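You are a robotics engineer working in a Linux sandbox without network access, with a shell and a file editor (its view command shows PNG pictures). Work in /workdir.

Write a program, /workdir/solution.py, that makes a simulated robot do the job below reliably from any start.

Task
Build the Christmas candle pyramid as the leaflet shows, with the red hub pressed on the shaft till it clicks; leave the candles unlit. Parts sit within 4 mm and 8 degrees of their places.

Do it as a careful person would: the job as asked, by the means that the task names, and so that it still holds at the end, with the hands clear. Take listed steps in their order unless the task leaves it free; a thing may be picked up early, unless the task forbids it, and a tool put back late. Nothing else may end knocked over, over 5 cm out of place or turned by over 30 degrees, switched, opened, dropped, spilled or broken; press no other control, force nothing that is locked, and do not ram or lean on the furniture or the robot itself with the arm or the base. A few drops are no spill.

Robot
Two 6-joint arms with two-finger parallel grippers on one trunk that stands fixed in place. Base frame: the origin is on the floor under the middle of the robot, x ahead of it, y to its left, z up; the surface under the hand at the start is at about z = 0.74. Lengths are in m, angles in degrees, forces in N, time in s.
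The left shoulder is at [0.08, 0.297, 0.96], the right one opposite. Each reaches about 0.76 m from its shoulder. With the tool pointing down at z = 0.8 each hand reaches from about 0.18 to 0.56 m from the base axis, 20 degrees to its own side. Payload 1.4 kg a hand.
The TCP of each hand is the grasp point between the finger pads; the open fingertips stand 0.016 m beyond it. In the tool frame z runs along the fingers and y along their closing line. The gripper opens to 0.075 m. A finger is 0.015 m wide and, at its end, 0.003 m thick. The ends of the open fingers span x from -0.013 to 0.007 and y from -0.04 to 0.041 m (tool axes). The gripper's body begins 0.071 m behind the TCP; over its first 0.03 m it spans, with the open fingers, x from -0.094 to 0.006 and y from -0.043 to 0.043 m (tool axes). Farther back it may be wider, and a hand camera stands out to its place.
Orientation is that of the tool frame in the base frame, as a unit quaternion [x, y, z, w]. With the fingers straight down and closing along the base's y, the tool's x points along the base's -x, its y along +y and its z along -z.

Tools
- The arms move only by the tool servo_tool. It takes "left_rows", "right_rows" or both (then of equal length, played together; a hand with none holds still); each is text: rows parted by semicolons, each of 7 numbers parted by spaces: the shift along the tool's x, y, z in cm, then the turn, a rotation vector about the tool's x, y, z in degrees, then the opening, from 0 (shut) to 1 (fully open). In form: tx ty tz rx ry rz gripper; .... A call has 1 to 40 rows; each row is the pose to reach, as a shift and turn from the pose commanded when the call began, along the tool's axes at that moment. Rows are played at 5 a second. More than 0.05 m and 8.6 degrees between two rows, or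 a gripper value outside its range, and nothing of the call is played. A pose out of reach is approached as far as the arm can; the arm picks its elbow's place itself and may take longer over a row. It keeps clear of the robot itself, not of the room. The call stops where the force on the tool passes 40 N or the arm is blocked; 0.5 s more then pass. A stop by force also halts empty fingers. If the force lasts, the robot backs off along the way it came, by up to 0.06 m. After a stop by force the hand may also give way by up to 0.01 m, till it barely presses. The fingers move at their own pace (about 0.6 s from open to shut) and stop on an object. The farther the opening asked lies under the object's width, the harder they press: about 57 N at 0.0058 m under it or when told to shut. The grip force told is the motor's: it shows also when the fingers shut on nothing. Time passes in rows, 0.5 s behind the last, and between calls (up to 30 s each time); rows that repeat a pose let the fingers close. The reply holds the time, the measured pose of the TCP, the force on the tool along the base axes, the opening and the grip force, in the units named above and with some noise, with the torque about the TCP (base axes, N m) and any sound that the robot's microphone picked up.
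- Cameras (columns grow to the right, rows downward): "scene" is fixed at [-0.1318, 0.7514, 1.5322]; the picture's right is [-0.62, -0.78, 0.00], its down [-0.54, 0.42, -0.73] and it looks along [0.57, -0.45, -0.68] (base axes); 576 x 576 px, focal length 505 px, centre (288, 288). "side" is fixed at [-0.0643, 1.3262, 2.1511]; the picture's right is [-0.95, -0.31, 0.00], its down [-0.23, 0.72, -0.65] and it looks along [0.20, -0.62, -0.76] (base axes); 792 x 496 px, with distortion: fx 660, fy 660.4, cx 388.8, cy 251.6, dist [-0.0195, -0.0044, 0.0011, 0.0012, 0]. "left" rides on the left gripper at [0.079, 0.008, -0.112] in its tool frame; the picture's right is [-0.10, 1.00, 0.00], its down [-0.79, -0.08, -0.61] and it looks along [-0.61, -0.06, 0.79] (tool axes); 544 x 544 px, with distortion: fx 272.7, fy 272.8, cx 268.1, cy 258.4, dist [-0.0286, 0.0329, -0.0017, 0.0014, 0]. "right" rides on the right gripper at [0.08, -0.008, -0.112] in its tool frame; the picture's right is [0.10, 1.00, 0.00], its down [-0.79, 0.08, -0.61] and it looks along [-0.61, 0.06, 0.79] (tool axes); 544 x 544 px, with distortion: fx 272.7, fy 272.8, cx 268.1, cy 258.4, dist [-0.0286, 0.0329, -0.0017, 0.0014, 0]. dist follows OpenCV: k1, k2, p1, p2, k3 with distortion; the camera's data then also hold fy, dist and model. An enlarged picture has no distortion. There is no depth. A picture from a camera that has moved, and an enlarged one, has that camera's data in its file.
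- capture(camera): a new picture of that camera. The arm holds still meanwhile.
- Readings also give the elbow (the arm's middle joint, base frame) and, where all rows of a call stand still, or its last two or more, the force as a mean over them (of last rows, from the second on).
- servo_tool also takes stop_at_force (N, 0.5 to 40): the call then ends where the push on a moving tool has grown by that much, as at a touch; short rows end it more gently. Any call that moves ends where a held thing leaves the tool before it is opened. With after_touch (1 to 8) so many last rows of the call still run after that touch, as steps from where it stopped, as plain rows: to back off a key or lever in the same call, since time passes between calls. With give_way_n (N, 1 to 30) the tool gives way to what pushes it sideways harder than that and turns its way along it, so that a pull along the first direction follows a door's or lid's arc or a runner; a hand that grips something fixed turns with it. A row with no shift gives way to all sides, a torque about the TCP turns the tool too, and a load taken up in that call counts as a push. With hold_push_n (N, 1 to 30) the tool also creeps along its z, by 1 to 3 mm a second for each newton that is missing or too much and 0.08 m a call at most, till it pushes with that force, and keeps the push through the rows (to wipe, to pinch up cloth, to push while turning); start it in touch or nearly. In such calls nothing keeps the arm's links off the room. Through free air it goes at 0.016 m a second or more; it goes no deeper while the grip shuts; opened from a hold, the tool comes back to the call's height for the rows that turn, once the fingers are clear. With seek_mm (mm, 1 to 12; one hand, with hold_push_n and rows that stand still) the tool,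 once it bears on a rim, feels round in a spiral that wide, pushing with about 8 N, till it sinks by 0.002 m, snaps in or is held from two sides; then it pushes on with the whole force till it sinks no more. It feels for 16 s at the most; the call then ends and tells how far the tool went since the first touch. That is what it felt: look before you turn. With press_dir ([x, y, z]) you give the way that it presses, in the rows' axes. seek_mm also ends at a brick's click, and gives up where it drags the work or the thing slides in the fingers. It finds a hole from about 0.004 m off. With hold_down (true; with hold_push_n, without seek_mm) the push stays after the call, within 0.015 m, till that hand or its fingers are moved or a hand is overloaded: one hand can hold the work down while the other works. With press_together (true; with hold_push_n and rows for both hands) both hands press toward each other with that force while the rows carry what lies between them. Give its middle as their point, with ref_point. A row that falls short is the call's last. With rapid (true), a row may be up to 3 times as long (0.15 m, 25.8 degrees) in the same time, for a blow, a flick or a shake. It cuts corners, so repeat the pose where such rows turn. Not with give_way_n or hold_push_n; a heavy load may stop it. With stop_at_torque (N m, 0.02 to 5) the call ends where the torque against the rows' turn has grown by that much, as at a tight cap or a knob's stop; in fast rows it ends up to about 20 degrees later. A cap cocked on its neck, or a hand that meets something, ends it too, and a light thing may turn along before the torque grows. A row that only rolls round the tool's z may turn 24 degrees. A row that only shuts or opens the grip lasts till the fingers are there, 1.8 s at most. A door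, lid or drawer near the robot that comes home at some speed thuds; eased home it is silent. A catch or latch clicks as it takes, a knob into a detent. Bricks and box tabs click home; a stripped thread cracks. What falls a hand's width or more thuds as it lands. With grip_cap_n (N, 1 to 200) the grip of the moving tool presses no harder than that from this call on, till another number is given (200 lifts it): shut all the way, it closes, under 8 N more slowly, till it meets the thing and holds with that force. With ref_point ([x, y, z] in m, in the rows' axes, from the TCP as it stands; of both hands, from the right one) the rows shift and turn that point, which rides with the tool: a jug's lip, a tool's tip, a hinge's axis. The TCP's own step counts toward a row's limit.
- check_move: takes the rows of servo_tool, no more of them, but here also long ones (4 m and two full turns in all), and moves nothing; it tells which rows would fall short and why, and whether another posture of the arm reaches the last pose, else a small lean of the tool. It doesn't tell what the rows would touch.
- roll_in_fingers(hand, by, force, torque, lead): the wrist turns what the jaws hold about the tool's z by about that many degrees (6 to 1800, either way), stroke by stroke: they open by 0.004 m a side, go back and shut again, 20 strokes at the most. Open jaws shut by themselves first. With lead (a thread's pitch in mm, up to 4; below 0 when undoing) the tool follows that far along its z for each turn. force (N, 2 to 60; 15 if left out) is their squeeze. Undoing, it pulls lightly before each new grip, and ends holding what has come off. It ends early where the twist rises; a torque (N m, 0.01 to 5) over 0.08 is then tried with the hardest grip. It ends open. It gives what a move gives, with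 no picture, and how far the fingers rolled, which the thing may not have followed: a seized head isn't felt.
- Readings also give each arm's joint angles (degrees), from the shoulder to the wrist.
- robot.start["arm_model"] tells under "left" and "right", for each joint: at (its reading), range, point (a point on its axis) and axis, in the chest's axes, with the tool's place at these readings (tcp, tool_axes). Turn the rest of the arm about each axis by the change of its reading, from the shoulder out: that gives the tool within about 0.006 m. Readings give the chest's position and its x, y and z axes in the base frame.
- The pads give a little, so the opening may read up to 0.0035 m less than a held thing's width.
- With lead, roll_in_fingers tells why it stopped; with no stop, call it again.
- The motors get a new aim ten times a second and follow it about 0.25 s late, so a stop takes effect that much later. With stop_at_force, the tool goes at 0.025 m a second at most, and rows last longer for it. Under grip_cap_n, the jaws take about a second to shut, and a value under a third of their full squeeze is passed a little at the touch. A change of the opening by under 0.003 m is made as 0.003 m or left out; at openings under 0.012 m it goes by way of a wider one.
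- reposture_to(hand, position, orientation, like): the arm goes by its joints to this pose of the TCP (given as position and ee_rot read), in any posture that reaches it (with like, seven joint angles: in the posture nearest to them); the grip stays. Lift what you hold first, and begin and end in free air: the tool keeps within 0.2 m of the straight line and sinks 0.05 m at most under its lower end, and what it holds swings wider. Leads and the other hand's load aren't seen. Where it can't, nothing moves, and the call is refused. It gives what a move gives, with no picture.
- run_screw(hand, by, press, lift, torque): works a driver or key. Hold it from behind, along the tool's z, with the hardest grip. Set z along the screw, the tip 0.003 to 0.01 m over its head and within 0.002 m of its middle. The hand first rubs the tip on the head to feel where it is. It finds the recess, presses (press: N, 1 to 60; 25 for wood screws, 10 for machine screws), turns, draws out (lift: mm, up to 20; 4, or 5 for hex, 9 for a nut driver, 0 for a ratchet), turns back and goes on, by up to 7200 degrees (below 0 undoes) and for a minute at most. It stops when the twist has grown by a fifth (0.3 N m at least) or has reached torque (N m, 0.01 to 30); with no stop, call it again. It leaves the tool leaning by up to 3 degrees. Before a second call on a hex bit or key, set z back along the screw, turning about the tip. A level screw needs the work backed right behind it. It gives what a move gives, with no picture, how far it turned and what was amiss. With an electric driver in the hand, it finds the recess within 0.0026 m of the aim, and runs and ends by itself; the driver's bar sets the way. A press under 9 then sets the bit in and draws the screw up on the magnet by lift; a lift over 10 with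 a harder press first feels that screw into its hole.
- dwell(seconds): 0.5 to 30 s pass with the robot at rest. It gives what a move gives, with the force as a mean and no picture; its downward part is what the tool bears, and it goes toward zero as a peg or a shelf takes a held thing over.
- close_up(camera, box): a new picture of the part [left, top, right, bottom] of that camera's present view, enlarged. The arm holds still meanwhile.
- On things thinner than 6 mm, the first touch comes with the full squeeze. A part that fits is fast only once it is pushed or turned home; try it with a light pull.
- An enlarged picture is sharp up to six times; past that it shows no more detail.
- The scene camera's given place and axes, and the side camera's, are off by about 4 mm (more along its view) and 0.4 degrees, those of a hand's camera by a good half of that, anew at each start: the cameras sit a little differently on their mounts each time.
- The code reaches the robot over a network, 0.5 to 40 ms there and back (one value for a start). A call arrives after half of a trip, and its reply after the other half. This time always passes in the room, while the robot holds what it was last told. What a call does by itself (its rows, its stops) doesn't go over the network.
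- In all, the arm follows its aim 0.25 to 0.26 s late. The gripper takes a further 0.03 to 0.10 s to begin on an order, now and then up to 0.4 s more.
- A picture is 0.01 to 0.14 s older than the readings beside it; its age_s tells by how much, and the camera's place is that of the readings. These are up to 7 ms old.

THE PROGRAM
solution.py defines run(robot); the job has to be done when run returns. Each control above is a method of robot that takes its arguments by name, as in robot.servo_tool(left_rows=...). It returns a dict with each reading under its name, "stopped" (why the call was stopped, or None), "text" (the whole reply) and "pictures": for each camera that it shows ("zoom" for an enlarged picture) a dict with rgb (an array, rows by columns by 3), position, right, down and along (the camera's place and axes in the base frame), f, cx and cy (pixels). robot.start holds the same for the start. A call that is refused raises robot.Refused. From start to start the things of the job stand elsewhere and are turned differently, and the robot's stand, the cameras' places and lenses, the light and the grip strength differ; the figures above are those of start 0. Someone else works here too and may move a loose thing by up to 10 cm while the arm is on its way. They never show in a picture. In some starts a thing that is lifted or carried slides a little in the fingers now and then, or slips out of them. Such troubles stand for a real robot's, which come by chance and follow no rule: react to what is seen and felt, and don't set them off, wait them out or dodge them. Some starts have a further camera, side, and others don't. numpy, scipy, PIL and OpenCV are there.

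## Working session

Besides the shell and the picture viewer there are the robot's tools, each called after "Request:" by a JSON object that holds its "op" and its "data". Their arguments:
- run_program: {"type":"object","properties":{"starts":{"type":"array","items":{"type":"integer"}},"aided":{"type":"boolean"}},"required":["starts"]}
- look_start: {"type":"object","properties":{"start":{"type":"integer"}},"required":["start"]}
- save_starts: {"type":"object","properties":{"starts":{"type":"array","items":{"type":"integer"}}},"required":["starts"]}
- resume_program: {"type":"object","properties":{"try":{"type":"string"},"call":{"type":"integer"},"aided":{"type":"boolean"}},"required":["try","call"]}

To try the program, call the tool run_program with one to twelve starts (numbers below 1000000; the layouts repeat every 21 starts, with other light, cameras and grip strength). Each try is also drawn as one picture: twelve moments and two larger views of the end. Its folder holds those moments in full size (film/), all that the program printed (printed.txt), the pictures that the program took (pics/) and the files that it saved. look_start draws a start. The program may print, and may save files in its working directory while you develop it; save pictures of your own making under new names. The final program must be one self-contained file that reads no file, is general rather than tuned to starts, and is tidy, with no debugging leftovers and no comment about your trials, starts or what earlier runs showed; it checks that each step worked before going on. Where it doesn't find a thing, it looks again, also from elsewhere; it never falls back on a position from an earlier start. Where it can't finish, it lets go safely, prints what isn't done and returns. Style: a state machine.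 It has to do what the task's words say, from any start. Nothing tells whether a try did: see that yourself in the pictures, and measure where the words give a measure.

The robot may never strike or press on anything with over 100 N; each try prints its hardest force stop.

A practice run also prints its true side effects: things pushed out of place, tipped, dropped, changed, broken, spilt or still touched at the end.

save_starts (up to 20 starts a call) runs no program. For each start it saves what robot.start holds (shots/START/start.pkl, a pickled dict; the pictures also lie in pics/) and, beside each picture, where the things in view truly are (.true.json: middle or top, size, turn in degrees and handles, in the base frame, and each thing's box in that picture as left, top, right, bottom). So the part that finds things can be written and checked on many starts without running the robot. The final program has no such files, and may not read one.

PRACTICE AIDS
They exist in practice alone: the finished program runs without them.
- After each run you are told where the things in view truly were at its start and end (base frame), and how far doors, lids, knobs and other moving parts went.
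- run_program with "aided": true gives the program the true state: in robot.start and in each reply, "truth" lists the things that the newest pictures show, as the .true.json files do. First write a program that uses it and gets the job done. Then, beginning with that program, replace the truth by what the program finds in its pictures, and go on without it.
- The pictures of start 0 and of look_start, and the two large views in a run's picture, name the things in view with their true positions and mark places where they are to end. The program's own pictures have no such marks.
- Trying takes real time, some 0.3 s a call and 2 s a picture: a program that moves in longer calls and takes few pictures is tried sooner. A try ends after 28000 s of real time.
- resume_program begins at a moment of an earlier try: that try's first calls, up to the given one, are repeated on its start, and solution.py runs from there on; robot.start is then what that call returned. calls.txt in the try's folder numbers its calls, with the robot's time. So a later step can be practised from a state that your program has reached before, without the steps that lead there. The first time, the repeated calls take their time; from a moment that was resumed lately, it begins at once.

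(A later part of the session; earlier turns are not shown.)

```bash
cd /workdir && wc -l src/* && cat src/a_geo.py src/f_arm.py
```

```text
   186 src/a_geo.py
   213 src/b_shape.py
   117 src/c_parts.py
   319 src/d_see.py
   279 src/e_find.py
   247 src/f_arm.py
   139 src/g_plan.py
   363 src/h_world.py
   262 src/i_grips.py
   322 src/j_hands.py
   283 src/k_job.py
  2730 total
import collections
import contextlib
import functools
import itertools
import math
import operator
import time

import cv2
import numpy as np
import scipy.fft
from scipy.spatial.transform import Rotation

cv2.setNumThreads(1)

# ---------------------------------------------------------------------------------------------
# Geometry. Poses are 4x4 matrices, lengths are in metres, angles in radians.
# ---------------------------------------------------------------------------------------------

MM = 0.001
DEG = math.pi / 180
EX, EY, EZ = np.eye(3)


def vec(*values):
    return np.array(values, float)


def norm(v):
    return np.linalg.norm(v, axis=-1)


def unit(v):
    return v / np.maximum(norm(v), 1e-12)[..., None]


def wrap(angle, period=2 * math.pi):
    return (angle + period / 2) % period - period / 2


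def rot(rotvec):
    return cv2.Rodrigues(np.asarray(rotvec, float))[0]


def rotvec(matrix):
    return Rotation.from_matrix(matrix).as_rotvec()


def rot_about(axis, angle):
    """Rotation matrices about the x, y or z axis (0, 1, 2), for any array of angles."""
    angle = np.asarray(angle, float)
    i, j = (axis + 1) % 3, (axis + 2) % 3
    out = np.zeros(angle.shape + (3, 3))
    out[..., axis, axis] = 1
    out[..., i, i] = out[..., j, j] = np.cos(angle)
    out[..., j, i] = np.sin(angle)
    out[..., i, j] = -np.sin(angle)
    return out


def rx(angle):
    return rot_about(0, angle)


def ry(angle):
    return rot_about(1, angle)


def rz(angle):
    return rot_about(2, angle)


def rot_between(a, b):
    """The shortest rotation that takes the unit vector a to the unit vector b."""
    axis = np.cross(a, b)
    if norm(axis) < 1e-9 and a @ b < 0:
        axis = np.cross(a, EX if abs(a[0]) < 0.9 else EY) * 1e-9
    return rot(unit(axis) * math.atan2(norm(axis), a @ b))


def pose(position=(0, 0, 0), rotation=None):
    position = np.asarray(position, float)
    rotation = np.eye(3) if rotation is None else rotation
    out = np.zeros(np.broadcast_shapes(position.shape[:-1], rotation.shape[:-2]) + (4, 4))
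    out[..., :3, :3] = rotation
    out[..., :3, 3] = position
    out[..., 3, 3] = 1
    return out


def inv(T):
    back = np.swapaxes(T[..., :3, :3], -1, -2)
    return pose(-(back @ T[..., :3, 3:])[..., 0], back)


def apply(T, points):
    """Points (n, 3) or one point, carried by one pose or by an array of poses."""
    points = np.asarray(points, float)
    if points.ndim == 1:
        return T[..., :3, :3] @ points + T[..., :3, 3]
    return points @ np.swapaxes(T[..., :3, :3], -1, -2) + T[..., None, :3, 3]


def shifted(T, shift):
    return pose(shift) @ T


def turned(T, rotation, centre):
    return pose(centre - rotation @ centre, rotation) @ T


def nudged(T, step):
    """The pose shifted by step[:3] and turned about its own origin by step[3:], in the outer axes."""
    return pose(T[:3, 3] + step[:3], rot(step[3:]) @ T[:3, :3])


def gap(A, B):
    """The step that takes pose A to pose B."""
    return np.concatenate([B[:3, 3] - A[:3, 3], rotvec(B[:3, :3] @ A[:3, :3].T)])


def yaw_of(T):
    return math.atan2(T[1, 0] - T[0, 1], T[0, 0] + T[1, 1])


def polar(radius, angle, z=0.0):
    return vec(radius * math.cos(angle), radius * math.sin(angle), z)


# ---------------------------------------------------------------------------------------------
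# Arm kinematics. The six angles are swing, shoulder, elbow, wrist pitch, wrist yaw and roll,
# all zero with the upper arm upright, the forearm ahead and the fingers pointing down.
# ---------------------------------------------------------------------------------------------

SHOULDER_AHEAD = 0.02
UPPER_ARM = 0.264
FOREARM = vec(0.245, 0, 0.06)
WRIST_DROP = 0.074
WRIST_TO_TCP = vec(0.044, 0, 0.1663)
FINGERS_DOWN = np.diag([-1.0, 1.0, -1.0])
JOINT_LOW = vec(-148, -88, -88, -178, -88, -118) * DEG
JOINT_HIGH = vec(148, 118, 85, -2, 88, 118) * DEG


def arm_frames(root, q):
    """The joints' places (..., 6, 3), their axes (..., 6, 3) and the tool's pose."""
    q = np.asarray(q, float)
    swing = rz(q[..., 0])
    upper = swing @ ry(q[..., 1])
    fore = upper @ ry(q[..., 2])
    pitch = fore @ ry(q[..., 3])
    yaw = pitch @ rx(q[..., 4])
    tool = yaw @ rz(q[..., 5]) @ FINGERS_DOWN
    shoulder = root + swing[..., 0] * SHOULDER_AHEAD
    elbow = shoulder + upper[..., 2] * UPPER_ARM
    knuckle = elbow + fore @ FOREARM
    wrist = knuckle - pitch[..., 2] * WRIST_DROP
    points = np.stack([root + 0 * wrist, shoulder, elbow, knuckle, wrist, wrist], -2)
    axes = np.stack([swing[..., 2]] + [swing[..., 1]] * 3 + [pitch[..., 0], yaw[..., 2]], -2)
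    return points, axes, pose(wrist + tool @ WRIST_TO_TCP, tool)


def arm_angles(root, T):
    """Joint angles for tool poses, and the room left to the nearest limit (below 0: out of reach)."""
    wrist = T[..., :3, 3] - T[..., :3, :3] @ WRIST_TO_TCP - root
    swing = np.arctan2(wrist[..., 1], wrist[..., 0])
    M = rz(-swing) @ T[..., :3, :3] @ FINGERS_DOWN
    pitch = np.arctan2(M[..., 0, 2], M[..., 2, 2])
    yaw = -np.arcsin(np.clip(M[..., 1, 2], -1, 1))
    roll = np.arctan2(M[..., 1, 0], M[..., 1, 1])
    ahead = norm(wrist[..., :2]) - SHOULDER_AHEAD + WRIST_DROP * np.sin(pitch)
    up = wrist[..., 2] + WRIST_DROP * np.cos(pitch)
    fore = norm(FOREARM)
    cosine = (ahead ** 2 + up ** 2 - UPPER_ARM ** 2 - fore ** 2) / (2 * UPPER_ARM * fore)
    bend = np.arccos(np.clip(cosine, -1, 1))
    shoulder = np.arctan2(ahead, up) - np.arctan2(fore * np.sin(bend), UPPER_ARM + fore * np.cos(bend))
    elbow = bend - math.atan2(FOREARM[0], FOREARM[2])
    q = np.stack([swing, shoulder, elbow, wrap(pitch - shoulder - elbow + math.pi / 2) - math.pi / 2,
                  yaw, roll], -1)
    room = np.minimum(q - JOINT_LOW, JOINT_HIGH - q).min(-1)
    return q, np.minimum(room, (0.97 - cosine) * 2)


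def tool_axes(heading, lean, spin=0.0):
    """Fingers down with the camera behind, leaned toward the heading and spun about their own axis."""
    return rz(heading) @ ry(-np.asarray(lean)) @ rz(spin) @ FINGERS_DOWN


# ---------------------------------------------------------------------------------------------
# An arm. Its readings are off by some millimetres and degrees, so a Kalman filter learns from
# the hand camera where it stands, and each joint's offset, sag and play.
# ---------------------------------------------------------------------------------------------

FULL_OPENING = 75 * MM
KIT_GUESS = vec(0.53, 0.11, 0.749)
STAND, OFFSET, SAG, PLAY, STRAY, DRIFT = (slice(a, b) for a, b in
                                          ((0, 6), (6, 12), (12, 18), (18, 24), (24, 30), (30, 33)))
ARM_DOUBT = np.concatenate([vec(20, 20, 6) * MM, vec(0.6, 0.8, 2.5) * DEG, vec(0.5, 1.5, 1.5, 2.5, 2.5, 2.5) * DEG,
                            vec(0, 0.15, 0.2, 0.8, 1.0, 0.5) * DEG, vec(0.07, 0.02, 0.02, 0.04, 0.06, 0.06) * DEG,
                            vec(0.06, 0.05, 0.08, 0.12, 0.15, 0.15) * DEG, vec(0.6, 0.6, 0.6) * MM])
SLACK = vec(0.13, 0.1, 0.1, 0.1, 0.1, 0.1) * DEG
STIFFNESS = vec(120, 120, 120, 11, 11, 11)
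FRICTION_LAG = vec(0.03, 0.03, 0.1, 0.25, 0.18, 0.18) * DEG
LINK_RADII = vec(42, 45, 48, 42, 40, 40, 40, 46, 41) * MM


class Blocked(Exception):
    """A move ended before its goal."""


class Stopped(Blocked):
    """The robot has ended a move, and has given both arms new aims that it doesn't tell."""


class NoWay(Blocked):
    """A move was not begun, as it would not have been safe."""


def link_balls(root, q):
    """Centres of the balls of LINK_RADII that cover the arm from its shoulder to its wrist."""
    points, axes, _ = arm_frames(root, q)
    shoulder, elbow, knuckle, wrist = (points[..., k, :] for k in (1, 2, 3, 4))
    fore = rz(q[..., 0]) @ ry(q[..., 1] + q[..., 2])
    return np.stack([(shoulder + elbow) / 2, (shoulder + 3 * elbow) / 4, elbow]
                    + [elbow + fore @ (FOREARM * (share, 0, 0.95)) for share in (0.2, 0.4, 0.6, 0.8)]
                    + [knuckle, wrist + axes[..., 4, :] * 0.068], -2)


class Arm:
    def __init__(self, robot, side):
        self.robot, self.side = robot, side
        self.root = vec(0.06, 0.3 if side == 'left' else -0.3, 0.96)
        self.anchor = pose(self.root - KIT_GUESS)
        self.state, self.covariance = np.zeros(len(ARM_DOUBT)), np.diag(ARM_DOUBT ** 2)
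        self.state[PLAY][0] = SLACK[0]
        self.command = self.read_pose(robot.start)
        self.reading = arm_angles(self.root, self.command)[0]
        self.play = np.zeros(6)
        self.mount = inv(self.command) @ camera_pose(robot.start['pictures'][side])
        self.lens = robot.start['pictures'][side]
        self.hand = Frame(pose(), None, palm_shape())
        self.camera = Frame(self.mount, self.hand)
        self.stalk = Frame(pose(self.mount[:3, 3]), self.hand, camera_shape())
        self.fingers = [Frame(pose(), self.hand, finger_shape(sign)) for sign in (1, -1)]
        for frame in self.solids():
            frame.blur = 1.5 * MM
        self.grip, self.held, self.gain, self.strain, self.droop, self.clicks = 1.0, None, None, 0.0, np.zeros(3), 0
        self.take_in(robot.start)

    def solids(self):
        return [self.hand, self.stalk] + self.fingers

    def load(self):
        return self.held and (self.held.shape, self.held.local)

    def read_pose(self, reply):
        return pose(reply[self.side + '_position'], Rotation.from_quat(reply[self.side + '_ee_rot']).as_matrix())

    # ----- from readings to the world and back

    def footing(self, state=None):
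        state = self.state if state is None else state
        return shifted(nudged(self.anchor, state[STAND]), state[DRIFT])

    @property
    def stand(self):
        """The robot's base frame."""
        return self.footing() @ pose(-self.root)

    def errors(self, q, play, state):
        points, axes, T = arm_frames(np.zeros(3), q)
        weights = ((points[..., 2, :], 4, 1), (points[..., 3, :], 7, 2), (apply(T, (-0.035, 0, -0.11)), 9, 5))
        torque = sum((np.cross(at[..., None, :] - points, -EZ * weight) * axes).sum(-1) * (np.arange(6) <= last)
                     for at, weight, last in weights)
        return state[OFFSET] + state[STRAY] + state[SAG] * torque - state[PLAY] * play

    def true_pose(self, state):
        q = self.reading + self.errors(self.reading, self.play, state)
        return self.footing(state) @ arm_frames(np.zeros(3), q)[2]

    def angles(self, T):
        """The true joint angles for hand poses, and the room that is left to the joints' limits."""
        q, room = arm_angles(np.zeros(3), inv(self.footing()) @ T)
        told = q - self.state[OFFSET]
        return q, np.minimum(room, np.minimum(told - JOINT_LOW, JOINT_HIGH - told).min(-1))

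    def pose_at(self, q):
        return self.footing() @ arm_frames(np.zeros(3), q)[2]

    def balls_at(self, q):
        return apply(self.footing(), link_balls(np.zeros(3), q))

    @property
    def q(self):
        return self.angles(self.hand.T)[0]

    def moved_to(self, reading):
        step = reading - self.reading
        self.reading, self.play = reading, np.clip(self.play + step / SLACK, -1, 1)
        keep = np.ones(len(self.state))
        keep[STRAY] = np.exp(-np.abs(step) / (4 * DEG) - norm(step) / (40 * DEG))
        keep[DRIFT] = math.exp(-norm(step) / (25 * DEG))
        self.state = self.state * keep
        self.covariance = self.covariance * np.outer(keep, keep) + np.diag((1 - keep ** 2) * ARM_DOUBT ** 2)
        self.hand.local = self.true_pose(self.state)

    def take_in(self, reply):
        self.moved_to(arm_angles(self.root, self.read_pose(reply))[0])
        self.width = reply[self.side + '_gripper_width']
        self.force = self.stand[:3, :3] @ reply[self.side + '_contact_force']
        for finger, sign in zip(self.fingers, (1, -1)):
            finger.local = pose((0, sign * self.width / 2, 0))

    def doubt(self):
        """The covariance of the hand's pose. Under strain the arm bends by more than it reads."""
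        self.expected = self.true_pose(self.state)
        self.slopes = np.column_stack([gap(self.expected, self.true_pose(self.state + step)) / 1e-5
                                       for step in np.eye(len(self.state)) * 1e-5])
        self.before = self.slopes @ self.covariance @ self.slopes.T + spread(0.15, 0.03) + spread(3, 0.6) * self.strain ** 2
        return self.before

    def forget(self):
        """The tray is loose, and a knock may have shifted it."""
        self.covariance[STAND, STAND] += spread((4, 4, 0), (0, 0, 0.6))

    def learn(self, covariance):
        """Takes in a fit that began with doubt() and has left the hand with this covariance."""
        gain = self.covariance @ self.slopes.T @ np.linalg.inv(self.before)
        self.state = self.state + gain @ gap(self.expected, self.hand.local)
        self.covariance = self.covariance - gain @ (self.before - covariance) @ gain.T

    # ----- moving

    def send(self, readings):
        """Plays poses, given as the joint readings that they should bring, in calls of 40 rows."""
        poses = arm_frames(self.root, np.array(readings))[2]
        for first in range(0, len(poses), 40):
            part = poses[first:first + 40]
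            steps = inv(self.command) @ part
            rows = np.column_stack([steps[:, :3, 3] * 100, rotvec(steps[:, :3, :3]) / DEG, np.full(len(steps), self.grip)])
            text = ';'.join(' '.join('%.4f' % value for value in row) for row in rows)
            reply = self.robot.servo_tool(**{self.side + '_rows': text})
            self.command = part[-1]
            self.take_in(reply)
            self.clicks += any(sound in str(reply.get('heard')) for sound in ('snap', 'click'))
            if reply.get('heard'): log('   SOUND', reply['heard'])  # dev
            if reply['stopped'] or 'out of reach' in reply['text']:
                raise Stopped(reply['stopped'] or 'the arm has fallen short')

    def settle(self):
        """Gives the arm a known aim: the pose that it reads."""
        reply = self.robot.dwell(seconds=0.5)
        position, orientation, like = (list(map(float, reply[self.side + name])) for name in ('_position', '_ee_rot', '_joint angles'))
        with contextlib.suppress(self.robot.Refused):
            after = self.robot.reposture_to(hand=self.side, position=position, orientation=orientation, like=like)
            log('   settle', self.side, gap(self.command, self.read_pose(reply)) / vec(MM, MM, MM, DEG, DEG, DEG), gap(self.read_pose(reply), self.read_pose(after)) / vec(MM, MM, MM, DEG, DEG, DEG), after['time_s'] - reply['time_s'], after['stopped'])
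            self.command = self.read_pose(reply)
            self.take_in(after)

    def aim(self):
        return arm_angles(self.root, self.command)[0]

    def lead(self, q, force):
        """How far the joints have to be told beyond a posture for the hand to push with a force there."""
        points, axes, T = arm_frames(np.zeros(3), q)
        return (axes * np.cross(T[:3, 3] - points, self.footing()[:3, :3].T @ force)).sum(1) / STIFFNESS

    def follow(self, waypoints, speeds, force=np.zeros(3)):
        """Goes through true joint angles, each at its speed in metres a row, leading the friction."""
        readings, last, play = [self.aim()], self.q, self.play
        for q, speed in zip(waypoints, np.broadcast_to(speeds, len(waypoints))):
            play = np.clip(play + (q - last) / SLACK, -1, 1)
            self.due = q - self.errors(q, play, self.state)
            goal = self.due + FRICTION_LAG * play + self.lead(q, force)
            start, last = readings[-1], q
            for count in range(1, 400):
                stretch = start + (goal - start) * np.linspace(0, 1, count + 1)[:, None]
                poses = arm_frames(self.root, stretch)[2]
                steps = inv(poses[:-1]) @ poses[1:]
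                if max(norm(steps[:, :3, 3]).max() / speed, norm(rotvec(steps[:, :3, :3])).max() / (7.5 * DEG)) <= 1:
                    break
            readings += list(stretch[1:])
        self.send(readings[1:])

    def shortfall(self):
        """By its own readings, how far the hand has stopped from where it was last sent."""
        now, due = self.pose_at(np.array([self.reading, self.due]))
        return due[:3, 3] - now[:3, 3]

    def line(self, T, start=None):
        """Joint angles along the straight way to a pose."""
        start = self.hand.T if start is None else start
        step = gap(start, T)
        count = 1 + int(max(norm(step[:3]) / (20 * MM), norm(step[3:]) / (7 * DEG)))
        q, room = self.angles(np.array([nudged(start, step * (k + 1) / count) for k in range(count)]))
        if room.min() < -0.03:
            raise NoWay('out of reach')
        return q

    def glide(self, T, speed):
        self.follow(self.line(T), speed)

    def creep(self, poses, push=0.0):
        """Goes slowly through poses that lie close together, allowing for the droop, and pushes down."""
        q, room = self.angles(shifted(np.array(poses), self.droop))
        if room.min() < -0.03:
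            raise NoWay('out of reach')
        self.follow(q, 4 * MM, -EZ * push)

    def hover(self, T):
        """Creeps to a pose in free air and learns how far the soft joints let the hand droop there."""
        self.creep(self.pose_at(self.line(T)))
        self.droop = np.clip(self.droop + 0.45 * (self.shortfall() - self.droop), -2.5 * MM, 2.5 * MM)

        self.grip = float(np.clip(opening / FULL_OPENING, 0, 1))
        self.send([self.aim()] * 2)

    # ----- pictures

    def snap(self, spot=None, radius=None):
        """A picture from the hand, or an enlarged one of what lies within radius of a spot."""
        if spot is None:
            picture = self.robot.capture(camera=self.side)['pictures'][self.side]
        else:
            whole = View(self.lens, self.camera)
            pixel, depth = whole.pixels(spot)
            half = int(np.clip(radius * whole.focal[0] / depth, whole.size[0] / 12 + 1, whole.size.min() / 2 - 1))
            left, top = (int(v) for v in np.clip(whole.distorted(pixel) - half, 0, whole.size - 2 * half))
            box = [left, top, left + 2 * half, top + 2 * half]
            picture = self.robot.close_up(camera=self.side, box=box)['pictures']['zoom']
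        self.moved_to(arm_angles(self.root, camera_pose(picture) @ inv(self.mount))[0])
        return View(picture, self.camera, self.gain)
```

```bash
cd /workdir && cat src/g_plan.py
```

```text
# ---------------------------------------------------------------------------------------------
# Planning: clearance from the room, the kit and the other arm; ways between postures.
# ---------------------------------------------------------------------------------------------

TABLE_TOP = -9 * MM
TRAY_BOX = vec((-212, -380, -9), (130, 380, 0)) * MM
ROOM = np.concatenate([[TRAY_BOX], vec(
    ((-265, -600, -60), (220, 600, -9)),       # table
    ((-310, -999, -99), (400, -570, 999)),     # armoire
    ((-999, 580, -99), (400, 999, 999)),       # left wall
    ((128, -450, 55), (400, 450, 105)),        # ledge under the leaflets
    ((155, -450, 55), (400, 450, 190)),        # leaflets
    ((170, -999, 190), (400, 999, 999)),
    ((30, -520, 497), (400, 520, 999)),        # shelf
    ((-110, 415, -9), (110, 600, 35)),         # cloths
    ((-230, -560, -9), (100, -392, 28))) * MM])
TRUNK = vec([(-0.4, -0.44, 0.84), (0.185, 0.44, 0.905)])


def box_distance(points, boxes):
    """From points (..., 3) to the nearest of some boxes, each given by two corners."""
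    nearest = np.full(points.shape[:-1], 1.0)
    low, high = points.reshape(-1, 3).min(0) - 0.08, points.reshape(-1, 3).max(0) + 0.08
    for start, end in boxes[(boxes[:, 0] < high).all(1) & (boxes[:, 1] > low).all(1)]:
        out = np.maximum(start - points, points - end)
        nearest = np.minimum(nearest, norm(np.maximum(out, 0)) + np.minimum(out.max(-1), 0))
    return nearest


def hand_distance(arm, points, opening):
    """How far points, given in the tool's axes, lie from the fingers; the body counts as 3 mm larger."""
    folded = points.copy()
    folded[..., 1] = np.abs(points[..., 1]) - opening / 2
    body = np.minimum(arm.hand.shape.distance(points), arm.stalk.shape.distance(points - np.float32(arm.stalk.local[:3, 3])))
    return np.minimum(arm.fingers[0].shape.distance(folded), body - 3 * MM)


def hand_points(arm, opening, which):
    """The hand's skin or corners, in the tool's axes."""
    places = [np.zeros(3), arm.stalk.local[:3, 3], EY * opening / 2, -EY * opening / 2]
    return np.vstack([getattr(frame.shape, which) + place for frame, place in zip(arm.solids(), places)])


class Space:
    """What an arm has to keep clear of."""

    def __init__(self, arm, solids, other=None):
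        self.arm = arm
        self.balls = None if other is None else other.balls_at(other.q)
        solids = list(solids) + (other.solids() if other else [])
        cloud = np.vstack([apply(solid.T, solid.shape.skin) for solid in solids])
        self.cloud = np.float32(cloud[(cloud[:, 2] > 0.5 * MM) | (box_distance(cloud, ROOM[:1]) > 0.5 * MM)])
        self.coarse = thinned(self.cloud[self.cloud[:, 2] > 30 * MM], 15 * MM)

    def clearance(self, q, opening, load=None):
        """The least gap in each posture, up to FAR. load is a shape and its pose in the hand."""
        q = np.reshape(q, (-1, 6))
        return np.concatenate([self.gaps(q[k:k + 12], opening, load) for k in range(0, len(q), 12)] + [np.zeros(0)])

    def gaps(self, q, opening, load):
        arm = self.arm
        T, balls = arm.pose_at(q), arm.balls_at(q)
        corners = hand_points(arm, opening, 'corners')
        if load:
            corners = np.vstack([corners, apply(load[1], load[0].corners)])
        corners = apply(T, corners)
        gaps = [box_distance(corners, ROOM).min(1), (box_distance(balls, ROOM) - LINK_RADII).min(1),
                box_distance(apply(inv(arm.stand), corners), TRUNK).min(1) - 5 * MM,
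                (box_distance(apply(inv(arm.stand), balls[:, 5:]), TRUNK) - LINK_RADII[5:]).min(1)]
        if len(self.coarse):
            squares = (balls ** 2).sum(-1)[..., None] - 2 * balls @ self.coarse.T + (self.coarse ** 2).sum(1)
            gaps.append((np.sqrt(np.maximum(squares.min(2), 0)) - LINK_RADII).min(1) - 10 * MM)
        if self.balls is not None:
            gaps.append((norm(balls[:, :, None] - self.balls) - LINK_RADII[:, None] - LINK_RADII).min((1, 2)) - 15 * MM)
            gaps.append((norm(corners[:, :, None] - self.balls) - LINK_RADII).min((1, 2)) - 20 * MM)
        low, high = corners.min((0, 1)) - FAR, corners.max((0, 1)) + FAR
        near = self.cloud[((self.cloud > low) & (self.cloud < high)).all(1)]
        if len(near):
            gaps.append(hand_distance(arm, apply(np.float32(inv(T)), near), opening).min(1))
            if load:
                gaps.append(load[0].distance(apply(np.float32(inv(T @ load[1])), near)).min(1) - 2 * MM)
        return np.minimum(np.min(gaps, 0), FAR - 3 * MM)

    def way(self, start, goal, opening, load=None):
        """Postures that lead from start to goal, found by growing a tree from each; None if there are none.
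        The longer the search takes, the less room it asks for."""
        arm, rng, ends = self.arm, np.random.default_rng(0), np.array([start, goal])
        at_ends = np.minimum(self.clearance(ends, opening, load), 14 * MM) - 1.5 * MM

        def marks(q):
            return apply(arm.pose_at(q), vec((0, 0, 0), (0.09, 0, -0.12), (-0.04, 0, -0.2)))

        def apart(a, b):
            return norm(marks(a) - marks(b)).max(-1) + 0.06 * np.abs(a - b).max(-1)

        def advance(a, b, margin):
            """b if the straight way to it is free, or else a posture well short of what is in the way."""
            q = a + (b - a) * np.linspace(0, 1, 3 + int(apart(a, b) / (12 * MM)))[:, None]
            need = np.minimum(margin, (at_ends + apart(q[:, None], ends) / 8).min(1))
            for k in range(1, len(q), 6):
                tight = self.clearance(q[k:k + 6], opening, load) < need[k:k + 6]
                if tight.any():
                    return q[int((k + tight.argmax() - 1) * 0.7)]
            return b

        def grow(tree, target, margin):
            branch = tree[apart(np.array([branch[-1] for branch in tree]), target).argmin()]
            reached = advance(branch[-1], target, margin)
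            if reached is target or apart(reached, branch[-1]) > 10 * MM:
                tree.append(branch + [reached])
                return tree[-1]
            return branch

        def targets(end):
            """Postures around an end and, in turn, ones that are drawn back from the work."""
            yield end
            for size in itertools.cycle((0.04, 0.1, 0.06, 0.15)):
                T = arm.pose_at(end)
                step = (rng.normal(0, 0.5, 3) * (1, 1, 0) + EZ * rng.random() - T[:3, 2] * rng.random()) * size
                near = shifted(T, step)
                q = start + (goal - start) * rng.uniform(-0.1, 1.1) + rng.normal(0, 0.2, 6)
                q[1:3] += rng.uniform(-1, 0), rng.uniform(-0.4, 0.7)
                yield from (q for q, room in map(arm.angles, (near, arm.pose_at(q)))
                            if room > 0.02 and not (load and arm.pose_at(q)[0, 3] < min(TABLE_EDGE + 60 * MM, T[0, 3])))

        trees, sources = [[[start]], [[goal]]], [targets(start), targets(goal)]
        for k, margin in enumerate(np.repeat(vec(14, 8, 4, 1.5) * MM, (40, 60, 80, 150))):
            own = grow(trees[k % 2], next(sources[k % 2]), margin)
            other = grow(trees[1 - k % 2], own[-1], margin)
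            if other[-1] is own[-1]:
                path = (own + other[-2::-1])[::-1 if k % 2 else 1]
                way = [0]
                while way[-1] < len(path) - 1:
                    way.append(next((i for i in range(len(path) - 1, way[-1] + 1, -1)
                                     if advance(path[way[-1]], path[i], max(margin, 8 * MM)) is path[i]), way[-1] + 1))
                return np.array(path)[way[1:]]
        return None
```

```bash
cd /workdir && cat src/h_world.py
```

```text
# ---------------------------------------------------------------------------------------------
# The parts: how each may be held, and what is known of where it is.
# ---------------------------------------------------------------------------------------------

SPIN = 10 * DEG
SIGHT = ry(-16 * DEG) @ EZ
TILTS = np.concatenate([np.arange(-165, 0, 15), np.arange(0, 60, 6), np.arange(60, 181, 15)]) * DEG
HOLDERS = {'turntable': [(45, -319, 1)], 'cross': [(45, -192, 0)],
           'pillar': [(-88, -138 - 46 * k, 2) for k in range(4)], 'candle': [(-162, -55 - 48 * k, 0) for k in range(4)],
           'paddle': [(x, y, 7.5) for x in (-140, -4) for y in (170, 245, 320)]}
WHOLE_KIT = vec(-0.33, -0.41), vec(0.14, 0.48)
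STATIONS = {'left': [((-0.05, 0.03), (0, 0), 0), ((-0.19, 0.12), (0, 0.2), -0.6), ((-0.18, 0.32), (0, -0.1), 0.6),
                     ((0.02, 0.28), (0.2, 0), 0), ((-0.08, 0.2), (0.5, 0), 0), ((-0.2, 0.25), (0, 0.5), -1.2),
                     ((-0.19, -0.05), (0, -0.2), 0)],
            'right': [((-0.19, -0.3), (0, 0), 0), ((-0.17, -0.1), (0, 0), 0.6), ((0, -0.12), (0.3, 0), 0),
                      ((0, -0.3), (0.2, 0), -0.6), ((-0.14, -0.22), (0.4, 0.3), 0)]}


class Kind:
    """count: how many the kit has. rolls: the turns about x at which it may rest.
    period: the turn about z that leaves it as good as before. A hold is a spot, its width, how far it lies beyond
    the TCP, a turn of the closing line about x, and how much less it is liked than the best. In mm and degrees."""

    def __init__(self, name, shape, count, rolls, period, holds):
        self.name, self.shape, self.count, self.holds = name, shape, count, holds
        self.rolls, self.period = vec(*rolls) * DEG, period * DEG
        self.tries = 80 if name in ('snowman', 'paddle') else 12 * count + 12
        self.round = self.period < 1.5 * SPIN
        self.spins = pose(rotation=rz(np.arange(1 if shape.flat else 36) * SPIN))
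        self.likes = self.spins[::round(self.period / SPIN)]

    def prepare(self, arm):
        """Lists the poses of the hand, in the part's frame, in which only the pads meet the part."""
        grasps = []
        for (spot, width, depth, roll, cost), tilt in itertools.product(self.holds, TILTS):
            for flip in (0, math.pi) if self.shape.flat else (0,):
                axes = rx(roll * DEG) @ tool_axes(0, tilt, flip)
                G = self.spins @ pose(vec(*spot) * MM - axes @ vec(-2.5 - 0.2 * (9 - depth), 0, depth) * MM, axes)
                points = apply(inv(G[:9:2]), self.shape.skin)
                if min(hand_distance(arm, points, (width + extra) * MM).min() for extra in (4, 12)) > 0.5 * MM:
                    grasps.append((G, np.full(len(G), width * MM), np.full(len(G), cost * MM)))
        self.grasps, self.widths, self.costs = (np.concatenate(column) for column in zip(*grasps or rim_grasps()))


def rim_grasps():
    """The base is held by its rim, a corner of one finger dipped into a candle's hole, the hand tilted clear of the cross."""
    for side, lean, tilt in itertools.product((1, -1), (18, 26, 34), (0, 9, 12)):
        axes = rx(-side * tilt * DEG) @ tool_axes(0, lean * DEG)
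        G = pose(rotation=rz(np.arange(4) * math.pi / 2)) @ pose((vec(-1.8, side * 85, 13.8) - axes @ vec(6, -side * 13.4, 14.5)) * MM, axes)
        yield G, np.full(4, 8 * MM), np.full(4, (abs(lean - 26) / 12 + tilt ** 2 / 60) * MM)


def make_kinds():
    def along(*holds):
        return [((0, 0, z), width, depth, 0, cost) for z, width, depth, cost in holds]

    stem = [((x, 0, 18.3), 10.3 + 3.5 * askew, depth, roll, 2.5 * askew + cost)
            for x, depth, cost in ((22, 7, 0), (36, 7, 1), (8, 11, 3), (20, 11, 1), (33, 11, 2), (46, 11, 2.5))
            for roll in range(0, 180, 15) for askew in [abs(math.sin(2 * roll * DEG)) ** 0.7]]
    return {kind.name: kind for kind in (
        Kind('base', base_shape(), 1, [0], 90, []),
        Kind('candle', candle_shape(), 4, [0, 0, 90], 10, along((56, 14, 6, 0), (38, 14, 8, 0.5), (22, 14, 6, 1))),
        Kind('pillar', pillar_shape(), 4, [0, 0, 90], 10, along((119, 16, 5, 0), (68, 15, 6, 0), (17, 16, 5, 1))),
        Kind('tree', tree_shape(), 2, [0, 103], 10, along((34, 24, 9, 0.5), (20, 30, 7, 0), (47, 18, 10, 1))),
        Kind('hub', hub_shape(), 1, [0, 0, 90, 140], 60, along((31, 16, 6, 0), (31, 16, 9, 0.5), (11, 57.8, 7, 3))),
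        Kind('cross', cross_shape(), 1, [0, 0, 170], 90, along((18, 27.4, 9, 0), (20, 27.4, 9, 0.5), (21, 27.4, 10, 1))),
        Kind('turntable', turntable_shape(), 1, [0, 0, 12, 109], 10,
             along((140, 8, 3, 0), (100, 8, 3, 0), (65, 8, 3, 0), (170, 5, 6, 3))),
        Kind('snowman', snowman_shape(), 1, [0, 94], 360, along((44, 22, 7, 0), (19, 28, 7, 1))),
        Kind('paddle', paddle_shape(), 6, np.arange(5, 360, 15), 360, stem))}


class Thing(Frame):
    """A part. Its covariance is in its parent's axes. For the snowman, facing gathers what tells its spin."""

    def __init__(self, kind):
        super().__init__(pose(), None, kind.shape)
        self.kind, self.seat, self.known, self.failures = kind, None, False, 0
        self.covariance, self.facing = spread(1.5, 1.5), np.zeros(len(SPINS))

    def attach(self, parent, covariance):
        super().attach(parent)
        self.covariance = covariance

    def unseat(self):
        self.attach(None, spread(1.5, 1.5))
        self.seat = None

    def lose(self):
        self.unseat()
        self.known, self.facing = False, 0 * self.facing


class Seat:
    """A place of the leaflet, in the frame of the part that carries it, how far a part sinks into it,
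    how much of that it may be short when it is let go, and how far above the mouth its way down begins."""

    def __init__(self, carrier, local, depth, slack=1.5, rise=15):
        self.carrier, self.local, self.depth, self.slack, self.rise = carrier, local, depth * MM, slack * MM, rise * MM

    @property
    def T(self):
        return self.carrier.T @ self.local

    def goal(self, thing):
        """The thing's pose in the seat that needs the least turn from its present one."""
        yaw, period = yaw_of(inv(self.T) @ thing.T), thing.kind.period
        return self.T @ pose(rotation=rz(yaw if thing.kind.round else round(yaw / period) * period))

    def miss(self, thing):
        return gap(thing.T, self.goal(thing))

    def takes(self, thing):
        """Whether the thing sits in the seat, well within what the leaflet allows."""
        miss = self.miss(thing)
        return norm(miss[:2]) < 3 * MM and abs(miss[2]) < self.slack + 1.2 * MM and norm(miss[3:]) < 6.5 * DEG


class World:
    def __init__(self, robot):
        self.kinds = make_kinds()
        self.tray = Frame(pose(), None, tray_shape())
        self.arms = [Arm(robot, 'left'), Arm(robot, 'right')]
        self.parts = [Thing(kind) for kind in self.kinds.values() for _ in range(kind.count)]
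        self.unseen = Frame(pose(), None, Shape(grain=12).box(-120, 130, -390, 0, 180, 185).done())
        self.rng = np.random.default_rng(0)
        for kind in self.kinds.values():
            kind.prepare(self.arms[0])

    @property
    def things(self):
        return [part for part in self.parts if part.known]

    def named(self, name):
        return [part for part in self.parts if part.kind.name == name]

    def other(self, arm):
        return self.arms[arm is self.arms[0]]

    def holder(self, thing):
        return next((arm for arm in self.arms if arm.held is thing), None)

    def riders(self, carrier):
        return [thing for thing in self.things if carrier in thing.chain()]

    def hands(self):
        return [solid for arm in self.arms for solid in arm.solids()]

    def loads(self):
        return [arm.held for arm in self.arms if arm.held]

    def solids(self):
        return [self.tray] + self.things + self.hands()

    def space(self, arm, skip=(), alone=False):
        """Till the tall turntable has been found, the hands stay above it wherever it may be."""
        skip = list(skip) + self.riders(arm.hand) + (self.riders(self.other(arm).hand) if alone else [])
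        return Space(arm, [self.tray] + [thing for thing in self.things if thing not in skip]
                     + [self.unseen] * (not self.things), None if alone else self.other(arm))

    # ----- looking

    def match(self, arms, views, loose, reaches):
        """Fits the hands by the tray, and the loose things (each with how far it may have moved) with them.
        Nothing is changed till the fit is accepted."""
        free = {arm.hand: arm.doubt() for arm in arms} | {thing: thing.covariance + noise for thing, noise in loose.items()}
        before = [frame.local for frame in free]
        fit = Fit(views, [self.tray] + list(loose), self.solids(), free, reaches)
        fit.arms, fit.views, fit.poses = arms, views, [frame.local for frame in free]
        for frame, local in zip(free, before):
            frame.local = local
        return fit

    def accept(self, fit):
        for frame, local in zip(fit.free, fit.poses):
            frame.local = local
        for arm in fit.arms:
            arm.learn(fit.spread(arm.hand))
        for thing in fit.free[len(fit.arms):]:
            thing.covariance = fit.spread(thing)

    def look(self, arms, spot, radius, reaches):
        """A whole and an enlarged picture from each arm. Returns them and whether they showed where the hands are."""
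        fit = self.match(arms, [arm.snap() for arm in arms] + [arm.snap(spot, radius) for arm in arms], {}, reaches)
        if fit.support()[0] > 0.45:
            self.accept(fit)
        return fit.views, fit.support()[0] > 0.45

    def locate(self, arm):
        """Finds the tray in one picture without a close guess. Returns whether it did."""
        view, best = arm.snap(), (0.62, None)
        view.gain = None
        Fit([view], arm.fingers, arm.solids(), {arm.camera: spread(2.5, 0.2)}, (6, 3, 1.5))
        arm.stalk.local = pose(arm.camera.local[:3, 3])
        for camera in camera_guesses(view, [self.tray]):
            arm.hand.local = camera @ inv(arm.camera.local)
            share, count = Fit([view], [self.tray], self.solids(), {arm.hand: spread(15, 2)}, (12, 8, 5, 2.5)).support()
            if count > 150 and share > best[0]:
                best = share, arm.hand.local
        found = best[1]
        if found is not None:
            arm.anchor = shifted(arm.anchor, (found - arm.true_pose(arm.state))[:3, 3] * (1, 1, 0))
            arm.doubt()
            arm.hand.local = found
            arm.learn(spread(3, 0.5))
            arm.gain = view.balance(self.tray)
            self.accept(self.match([arm], [view], {}, (5, 2.5, 1.5)))
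        arm.moved_to(arm.reading)
        return found is not None

    def find_tray(self, arm):
        self.park(self.other(arm))
        for x, y in itertools.product((-0.13, -0.19, -0.07), (0, -0.07, 0.07)):
            self.travel(arm, self.vantage(arm, vec(x, y + (0.08 if arm.side == 'left' else -0.15), 0), 0.42, vec(0.3, 0, -1)))
            if self.locate(arm):
                return
        raise Blocked('the tray is not in sight')

    def tour(self, arm, stations, distance):
        """Views from above each station: a spot, the slant of the sight and the hand's spin."""
        views = []
        self.park(self.other(arm))
        for spot, slant, spin in stations:
            with contextlib.suppress(NoWay):
                self.travel(arm, self.vantage(arm, vec(*spot, 0), distance, vec(*slant, -1), spin))
                taken, sure = self.look([arm], vec(*spot, 0), distance / 2, (14, 7, 3.5, 1.5))
                views += [view.keep(self.hands() + self.loads()) for view in taken if sure]
        return views

    def confirm(self, thing, T, views, unseen):
        """Whether the views show the thing at about this pose, which it then takes. Where they hardly show
        that place at all, the answer is unseen."""
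        frame = Frame(T, None, thing.shape)
        solids = [self.tray] + [other for other in self.things if other is not thing]
        refine(frame, best_views(views, frame, 6), solids, 2, (6, 4, 3), not thing.known)
        share, count = frame.seen
        log('   confirm', thing.kind.name, '%.2f/%d' % frame.seen, gap(T, frame.T) / vec(MM, MM, MM, DEG, DEG, DEG))
        if count < 50:
            return unseen
        if share > 0.55:
            self.adopt(thing, frame.T, thing.parent)
        return share > 0.55

    def find_turn(self, rotor, views):
        """The rotor spins at a touch. Finds its turn by all that rides on it."""
        riders, start, best = self.riders(rotor), rotor.local, (0, rotor.local)
        views = best_views(views, rotor, 4)
        for k in range(36):
            rotor.local = start @ pose(rotation=rz(k * SPIN))
            fit = Fit(views, riders, [self.tray] + self.things, {rotor: spread(0.3, (0.1, 0.1, 5))}, (9, 4))
            share = np.mean([share for share, count in map(fit.support, riders) if count > 20] or [0]) + 0.05 * (k == 0)
            best = max(best, (share, rotor.local), key=operator.itemgetter(0))
            if k == 0 and share > 0.75:
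                break
        rotor.local = best[1]
        log('   rotor', '%.2f' % best[0], yaw_of(inv(start) @ rotor.local) / DEG)

    def find(self, views, low, high):
        """Looks in a box for the parts that aren't known, first in the tray's holders."""
        hints = [(self.kinds[name], pose(vec(*spot) * MM)) for name in HOLDERS for spot in HOLDERS[name]]
        evidence = Evidence([view for view in views if view.dist is not None], low, high)
        for thing in self.things:
            evidence.explain(thing)
        for kind in self.kinds.values():
            missing = [part for part in self.named(kind.name) if not part.known]
            if missing:
                solids = [thing for thing in self.things if not any(part in thing.chain() for part in missing)]
                guesses = [(1, T) for hint, T in hints if hint is kind] + evidence.guesses(kind.shape, kind.rolls, self.rng)
                for part, frame in zip(missing, detect(kind, len(missing), views, guesses, [self.tray] + solids)):
                    self.adopt(part, frame.T)
                    evidence.explain(part)
                    log('   found', kind.name, '%.2f' % frame.share, part.T[:3, 3] * 1000, 'tilt %.0f yaw %.0f' % (math.acos(min(1, part.T[2, 2])) / DEG, yaw_of(part.T) / DEG))

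    def adopt(self, part, T, parent=None):
        """Of the poses that look alike, takes the one nearest to the last. The base lies flat on the tray."""
        likes = T @ pose(rotation=rz(np.arange(part.shape.symmetry) * 2 * math.pi / part.shape.symmetry))
        T = min(likes, key=lambda like: norm(gap(part.T, like)[3:]))
        part.known, part.parent, part.local = True, None, T
        part.attach(parent, spread(1.5, 1.5))
        if not part.kind.holds:
            part.local, part.covariance = pose(T[:3, 3] * (1, 1, 0), rz(yaw_of(T))), spread((1.5, 1.5, 0.1), (0.05, 0.05, 1))

    # ----- going places

    def travel(self, arm, q, opening=None):
        """Takes the arm, with what it holds, to a posture by a free way."""
        way = self.space(arm).way(arm.q, q, max(arm.width, opening or 0), arm.load())
        if way is None:
            raise NoWay('no free way')
        if opening is not None:
            arm.grip = opening / FULL_OPENING
        arm.droop = np.zeros(3)
        arm.follow([q for q in way for _ in range(2)][:-1], 30 * MM)

    def first_free(self, arm, q, margin, wish=None):
        space = self.space(arm)
        for some in np.array_split(q, 1 + len(q) // 12):
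            for posture in some[space.clearance(some, arm.width, arm.load()) > margin]:
                if wish is None or wish(posture):
                    return posture
        raise NoWay('no free place for the hand')

    def park(self, arm):
        """Takes the arm out of the other's way."""
        side = np.sign(arm.root[1])
        q, room = arm.angles(arm.stand @ pose([(0.24, side * y, z) for z in (1.02, 1.06) for y in (0.38, 0.33, 0.28, 0.24, 0.2)],
                                              tool_axes(0, 8 * DEG)))
        q = self.first_free(arm, q[room > 0], 15 * MM)
        if np.abs(q - arm.q).max() > 10 * DEG:
            self.travel(arm, q)

    def outlooks(self, arm, spot, distance):
        """Postures in which the hand's camera sees a spot above the fingers, their sights, spins and costs."""
        bearing = math.atan2(*(spot - arm.footing()[:3, 3])[1::-1])
        headings, leans, spins, stretch = (grid.ravel() for grid in np.meshgrid(
            bearing + np.arange(-60, 61, 20) * DEG, np.arange(-20, 71, 10) * DEG, np.arange(-90, 91, 30) * DEG, (1, 1.25, 1.6)))
        axes = tool_axes(headings, leans, spins)
        sight = axes @ SIGHT
        q, room = arm.angles(pose(spot - sight * distance * stretch[:, None] - axes @ arm.camera.local[:3, 3], axes))
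        cost = stretch + 0.1 * np.abs(q[:, 4]) + 0.02 / np.maximum(room, 1e-3)
        return [column[room > 0.05] for column in (q, sight, spins, cost)]

    def vantage(self, arm, spot, distance, toward=-EZ, spin=0.0):
        """A free posture from which the hand's camera sees a spot, looking about that way."""
        q, sight, spins, cost = self.outlooks(arm, spot, distance)
        return self.first_free(arm, q[np.argsort(cost + norm(sight - unit(toward)) + 0.2 * np.abs(spins - spin))[:240]], 15 * MM)

    def go_to_see(self, spot, distance, toward):
        """Brings the free hand that can best look that way at a spot there, and returns its arm."""
        def cost(arm):
            _, sight, _, costs = self.outlooks(arm, spot, distance)
            return (costs + norm(sight - unit(toward))).min(initial=9)

        arm = min((arm for arm in self.arms if not arm.held), key=cost)
        if not self.other(arm).held:
            self.park(self.other(arm))
        self.travel(arm, self.vantage(arm, spot, distance, toward))
        return arm

    def watch(self, worker, points, skip):
        """Brings the other hand's camera to see some points across the worker's line of sight. Returns the arms that see."""
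        arm, spot = self.other(worker), points.mean(0)
        q, sight, spins, cost = self.outlooks(arm, spot, 0.27)
        across = np.abs(sight @ unit(spot - worker.camera.T[:3, 3]))
        solids = [solid for solid in self.things + worker.solids() if solid not in skip]

        def clear_view(posture):
            eye = apply(arm.pose_at(posture), arm.camera.local[:3, 3])
            rays = eye + (points - eye) * np.linspace(0, 1, 20)[:, None, None]
            hidden = (norm(rays[..., None, :] - worker.balls_at(worker.q)) < LINK_RADII).any((0, 2))
            for solid in solids:
                back = inv(solid.T)
                hidden |= solid.shape.hides(apply(back, eye), apply(back, points), 0.5 * MM)
            return hidden.mean() < 0.25

        try:
            order = np.argsort(0.6 * cost + 2 * across ** 2 + np.abs(sight[:, 2] + 0.6) + 0.05 * np.abs(spins))
            self.travel(arm, self.first_free(arm, q[order[:400]], 16 * MM, clear_view))
        except NoWay:
            return [worker]
        return [worker, arm]
```

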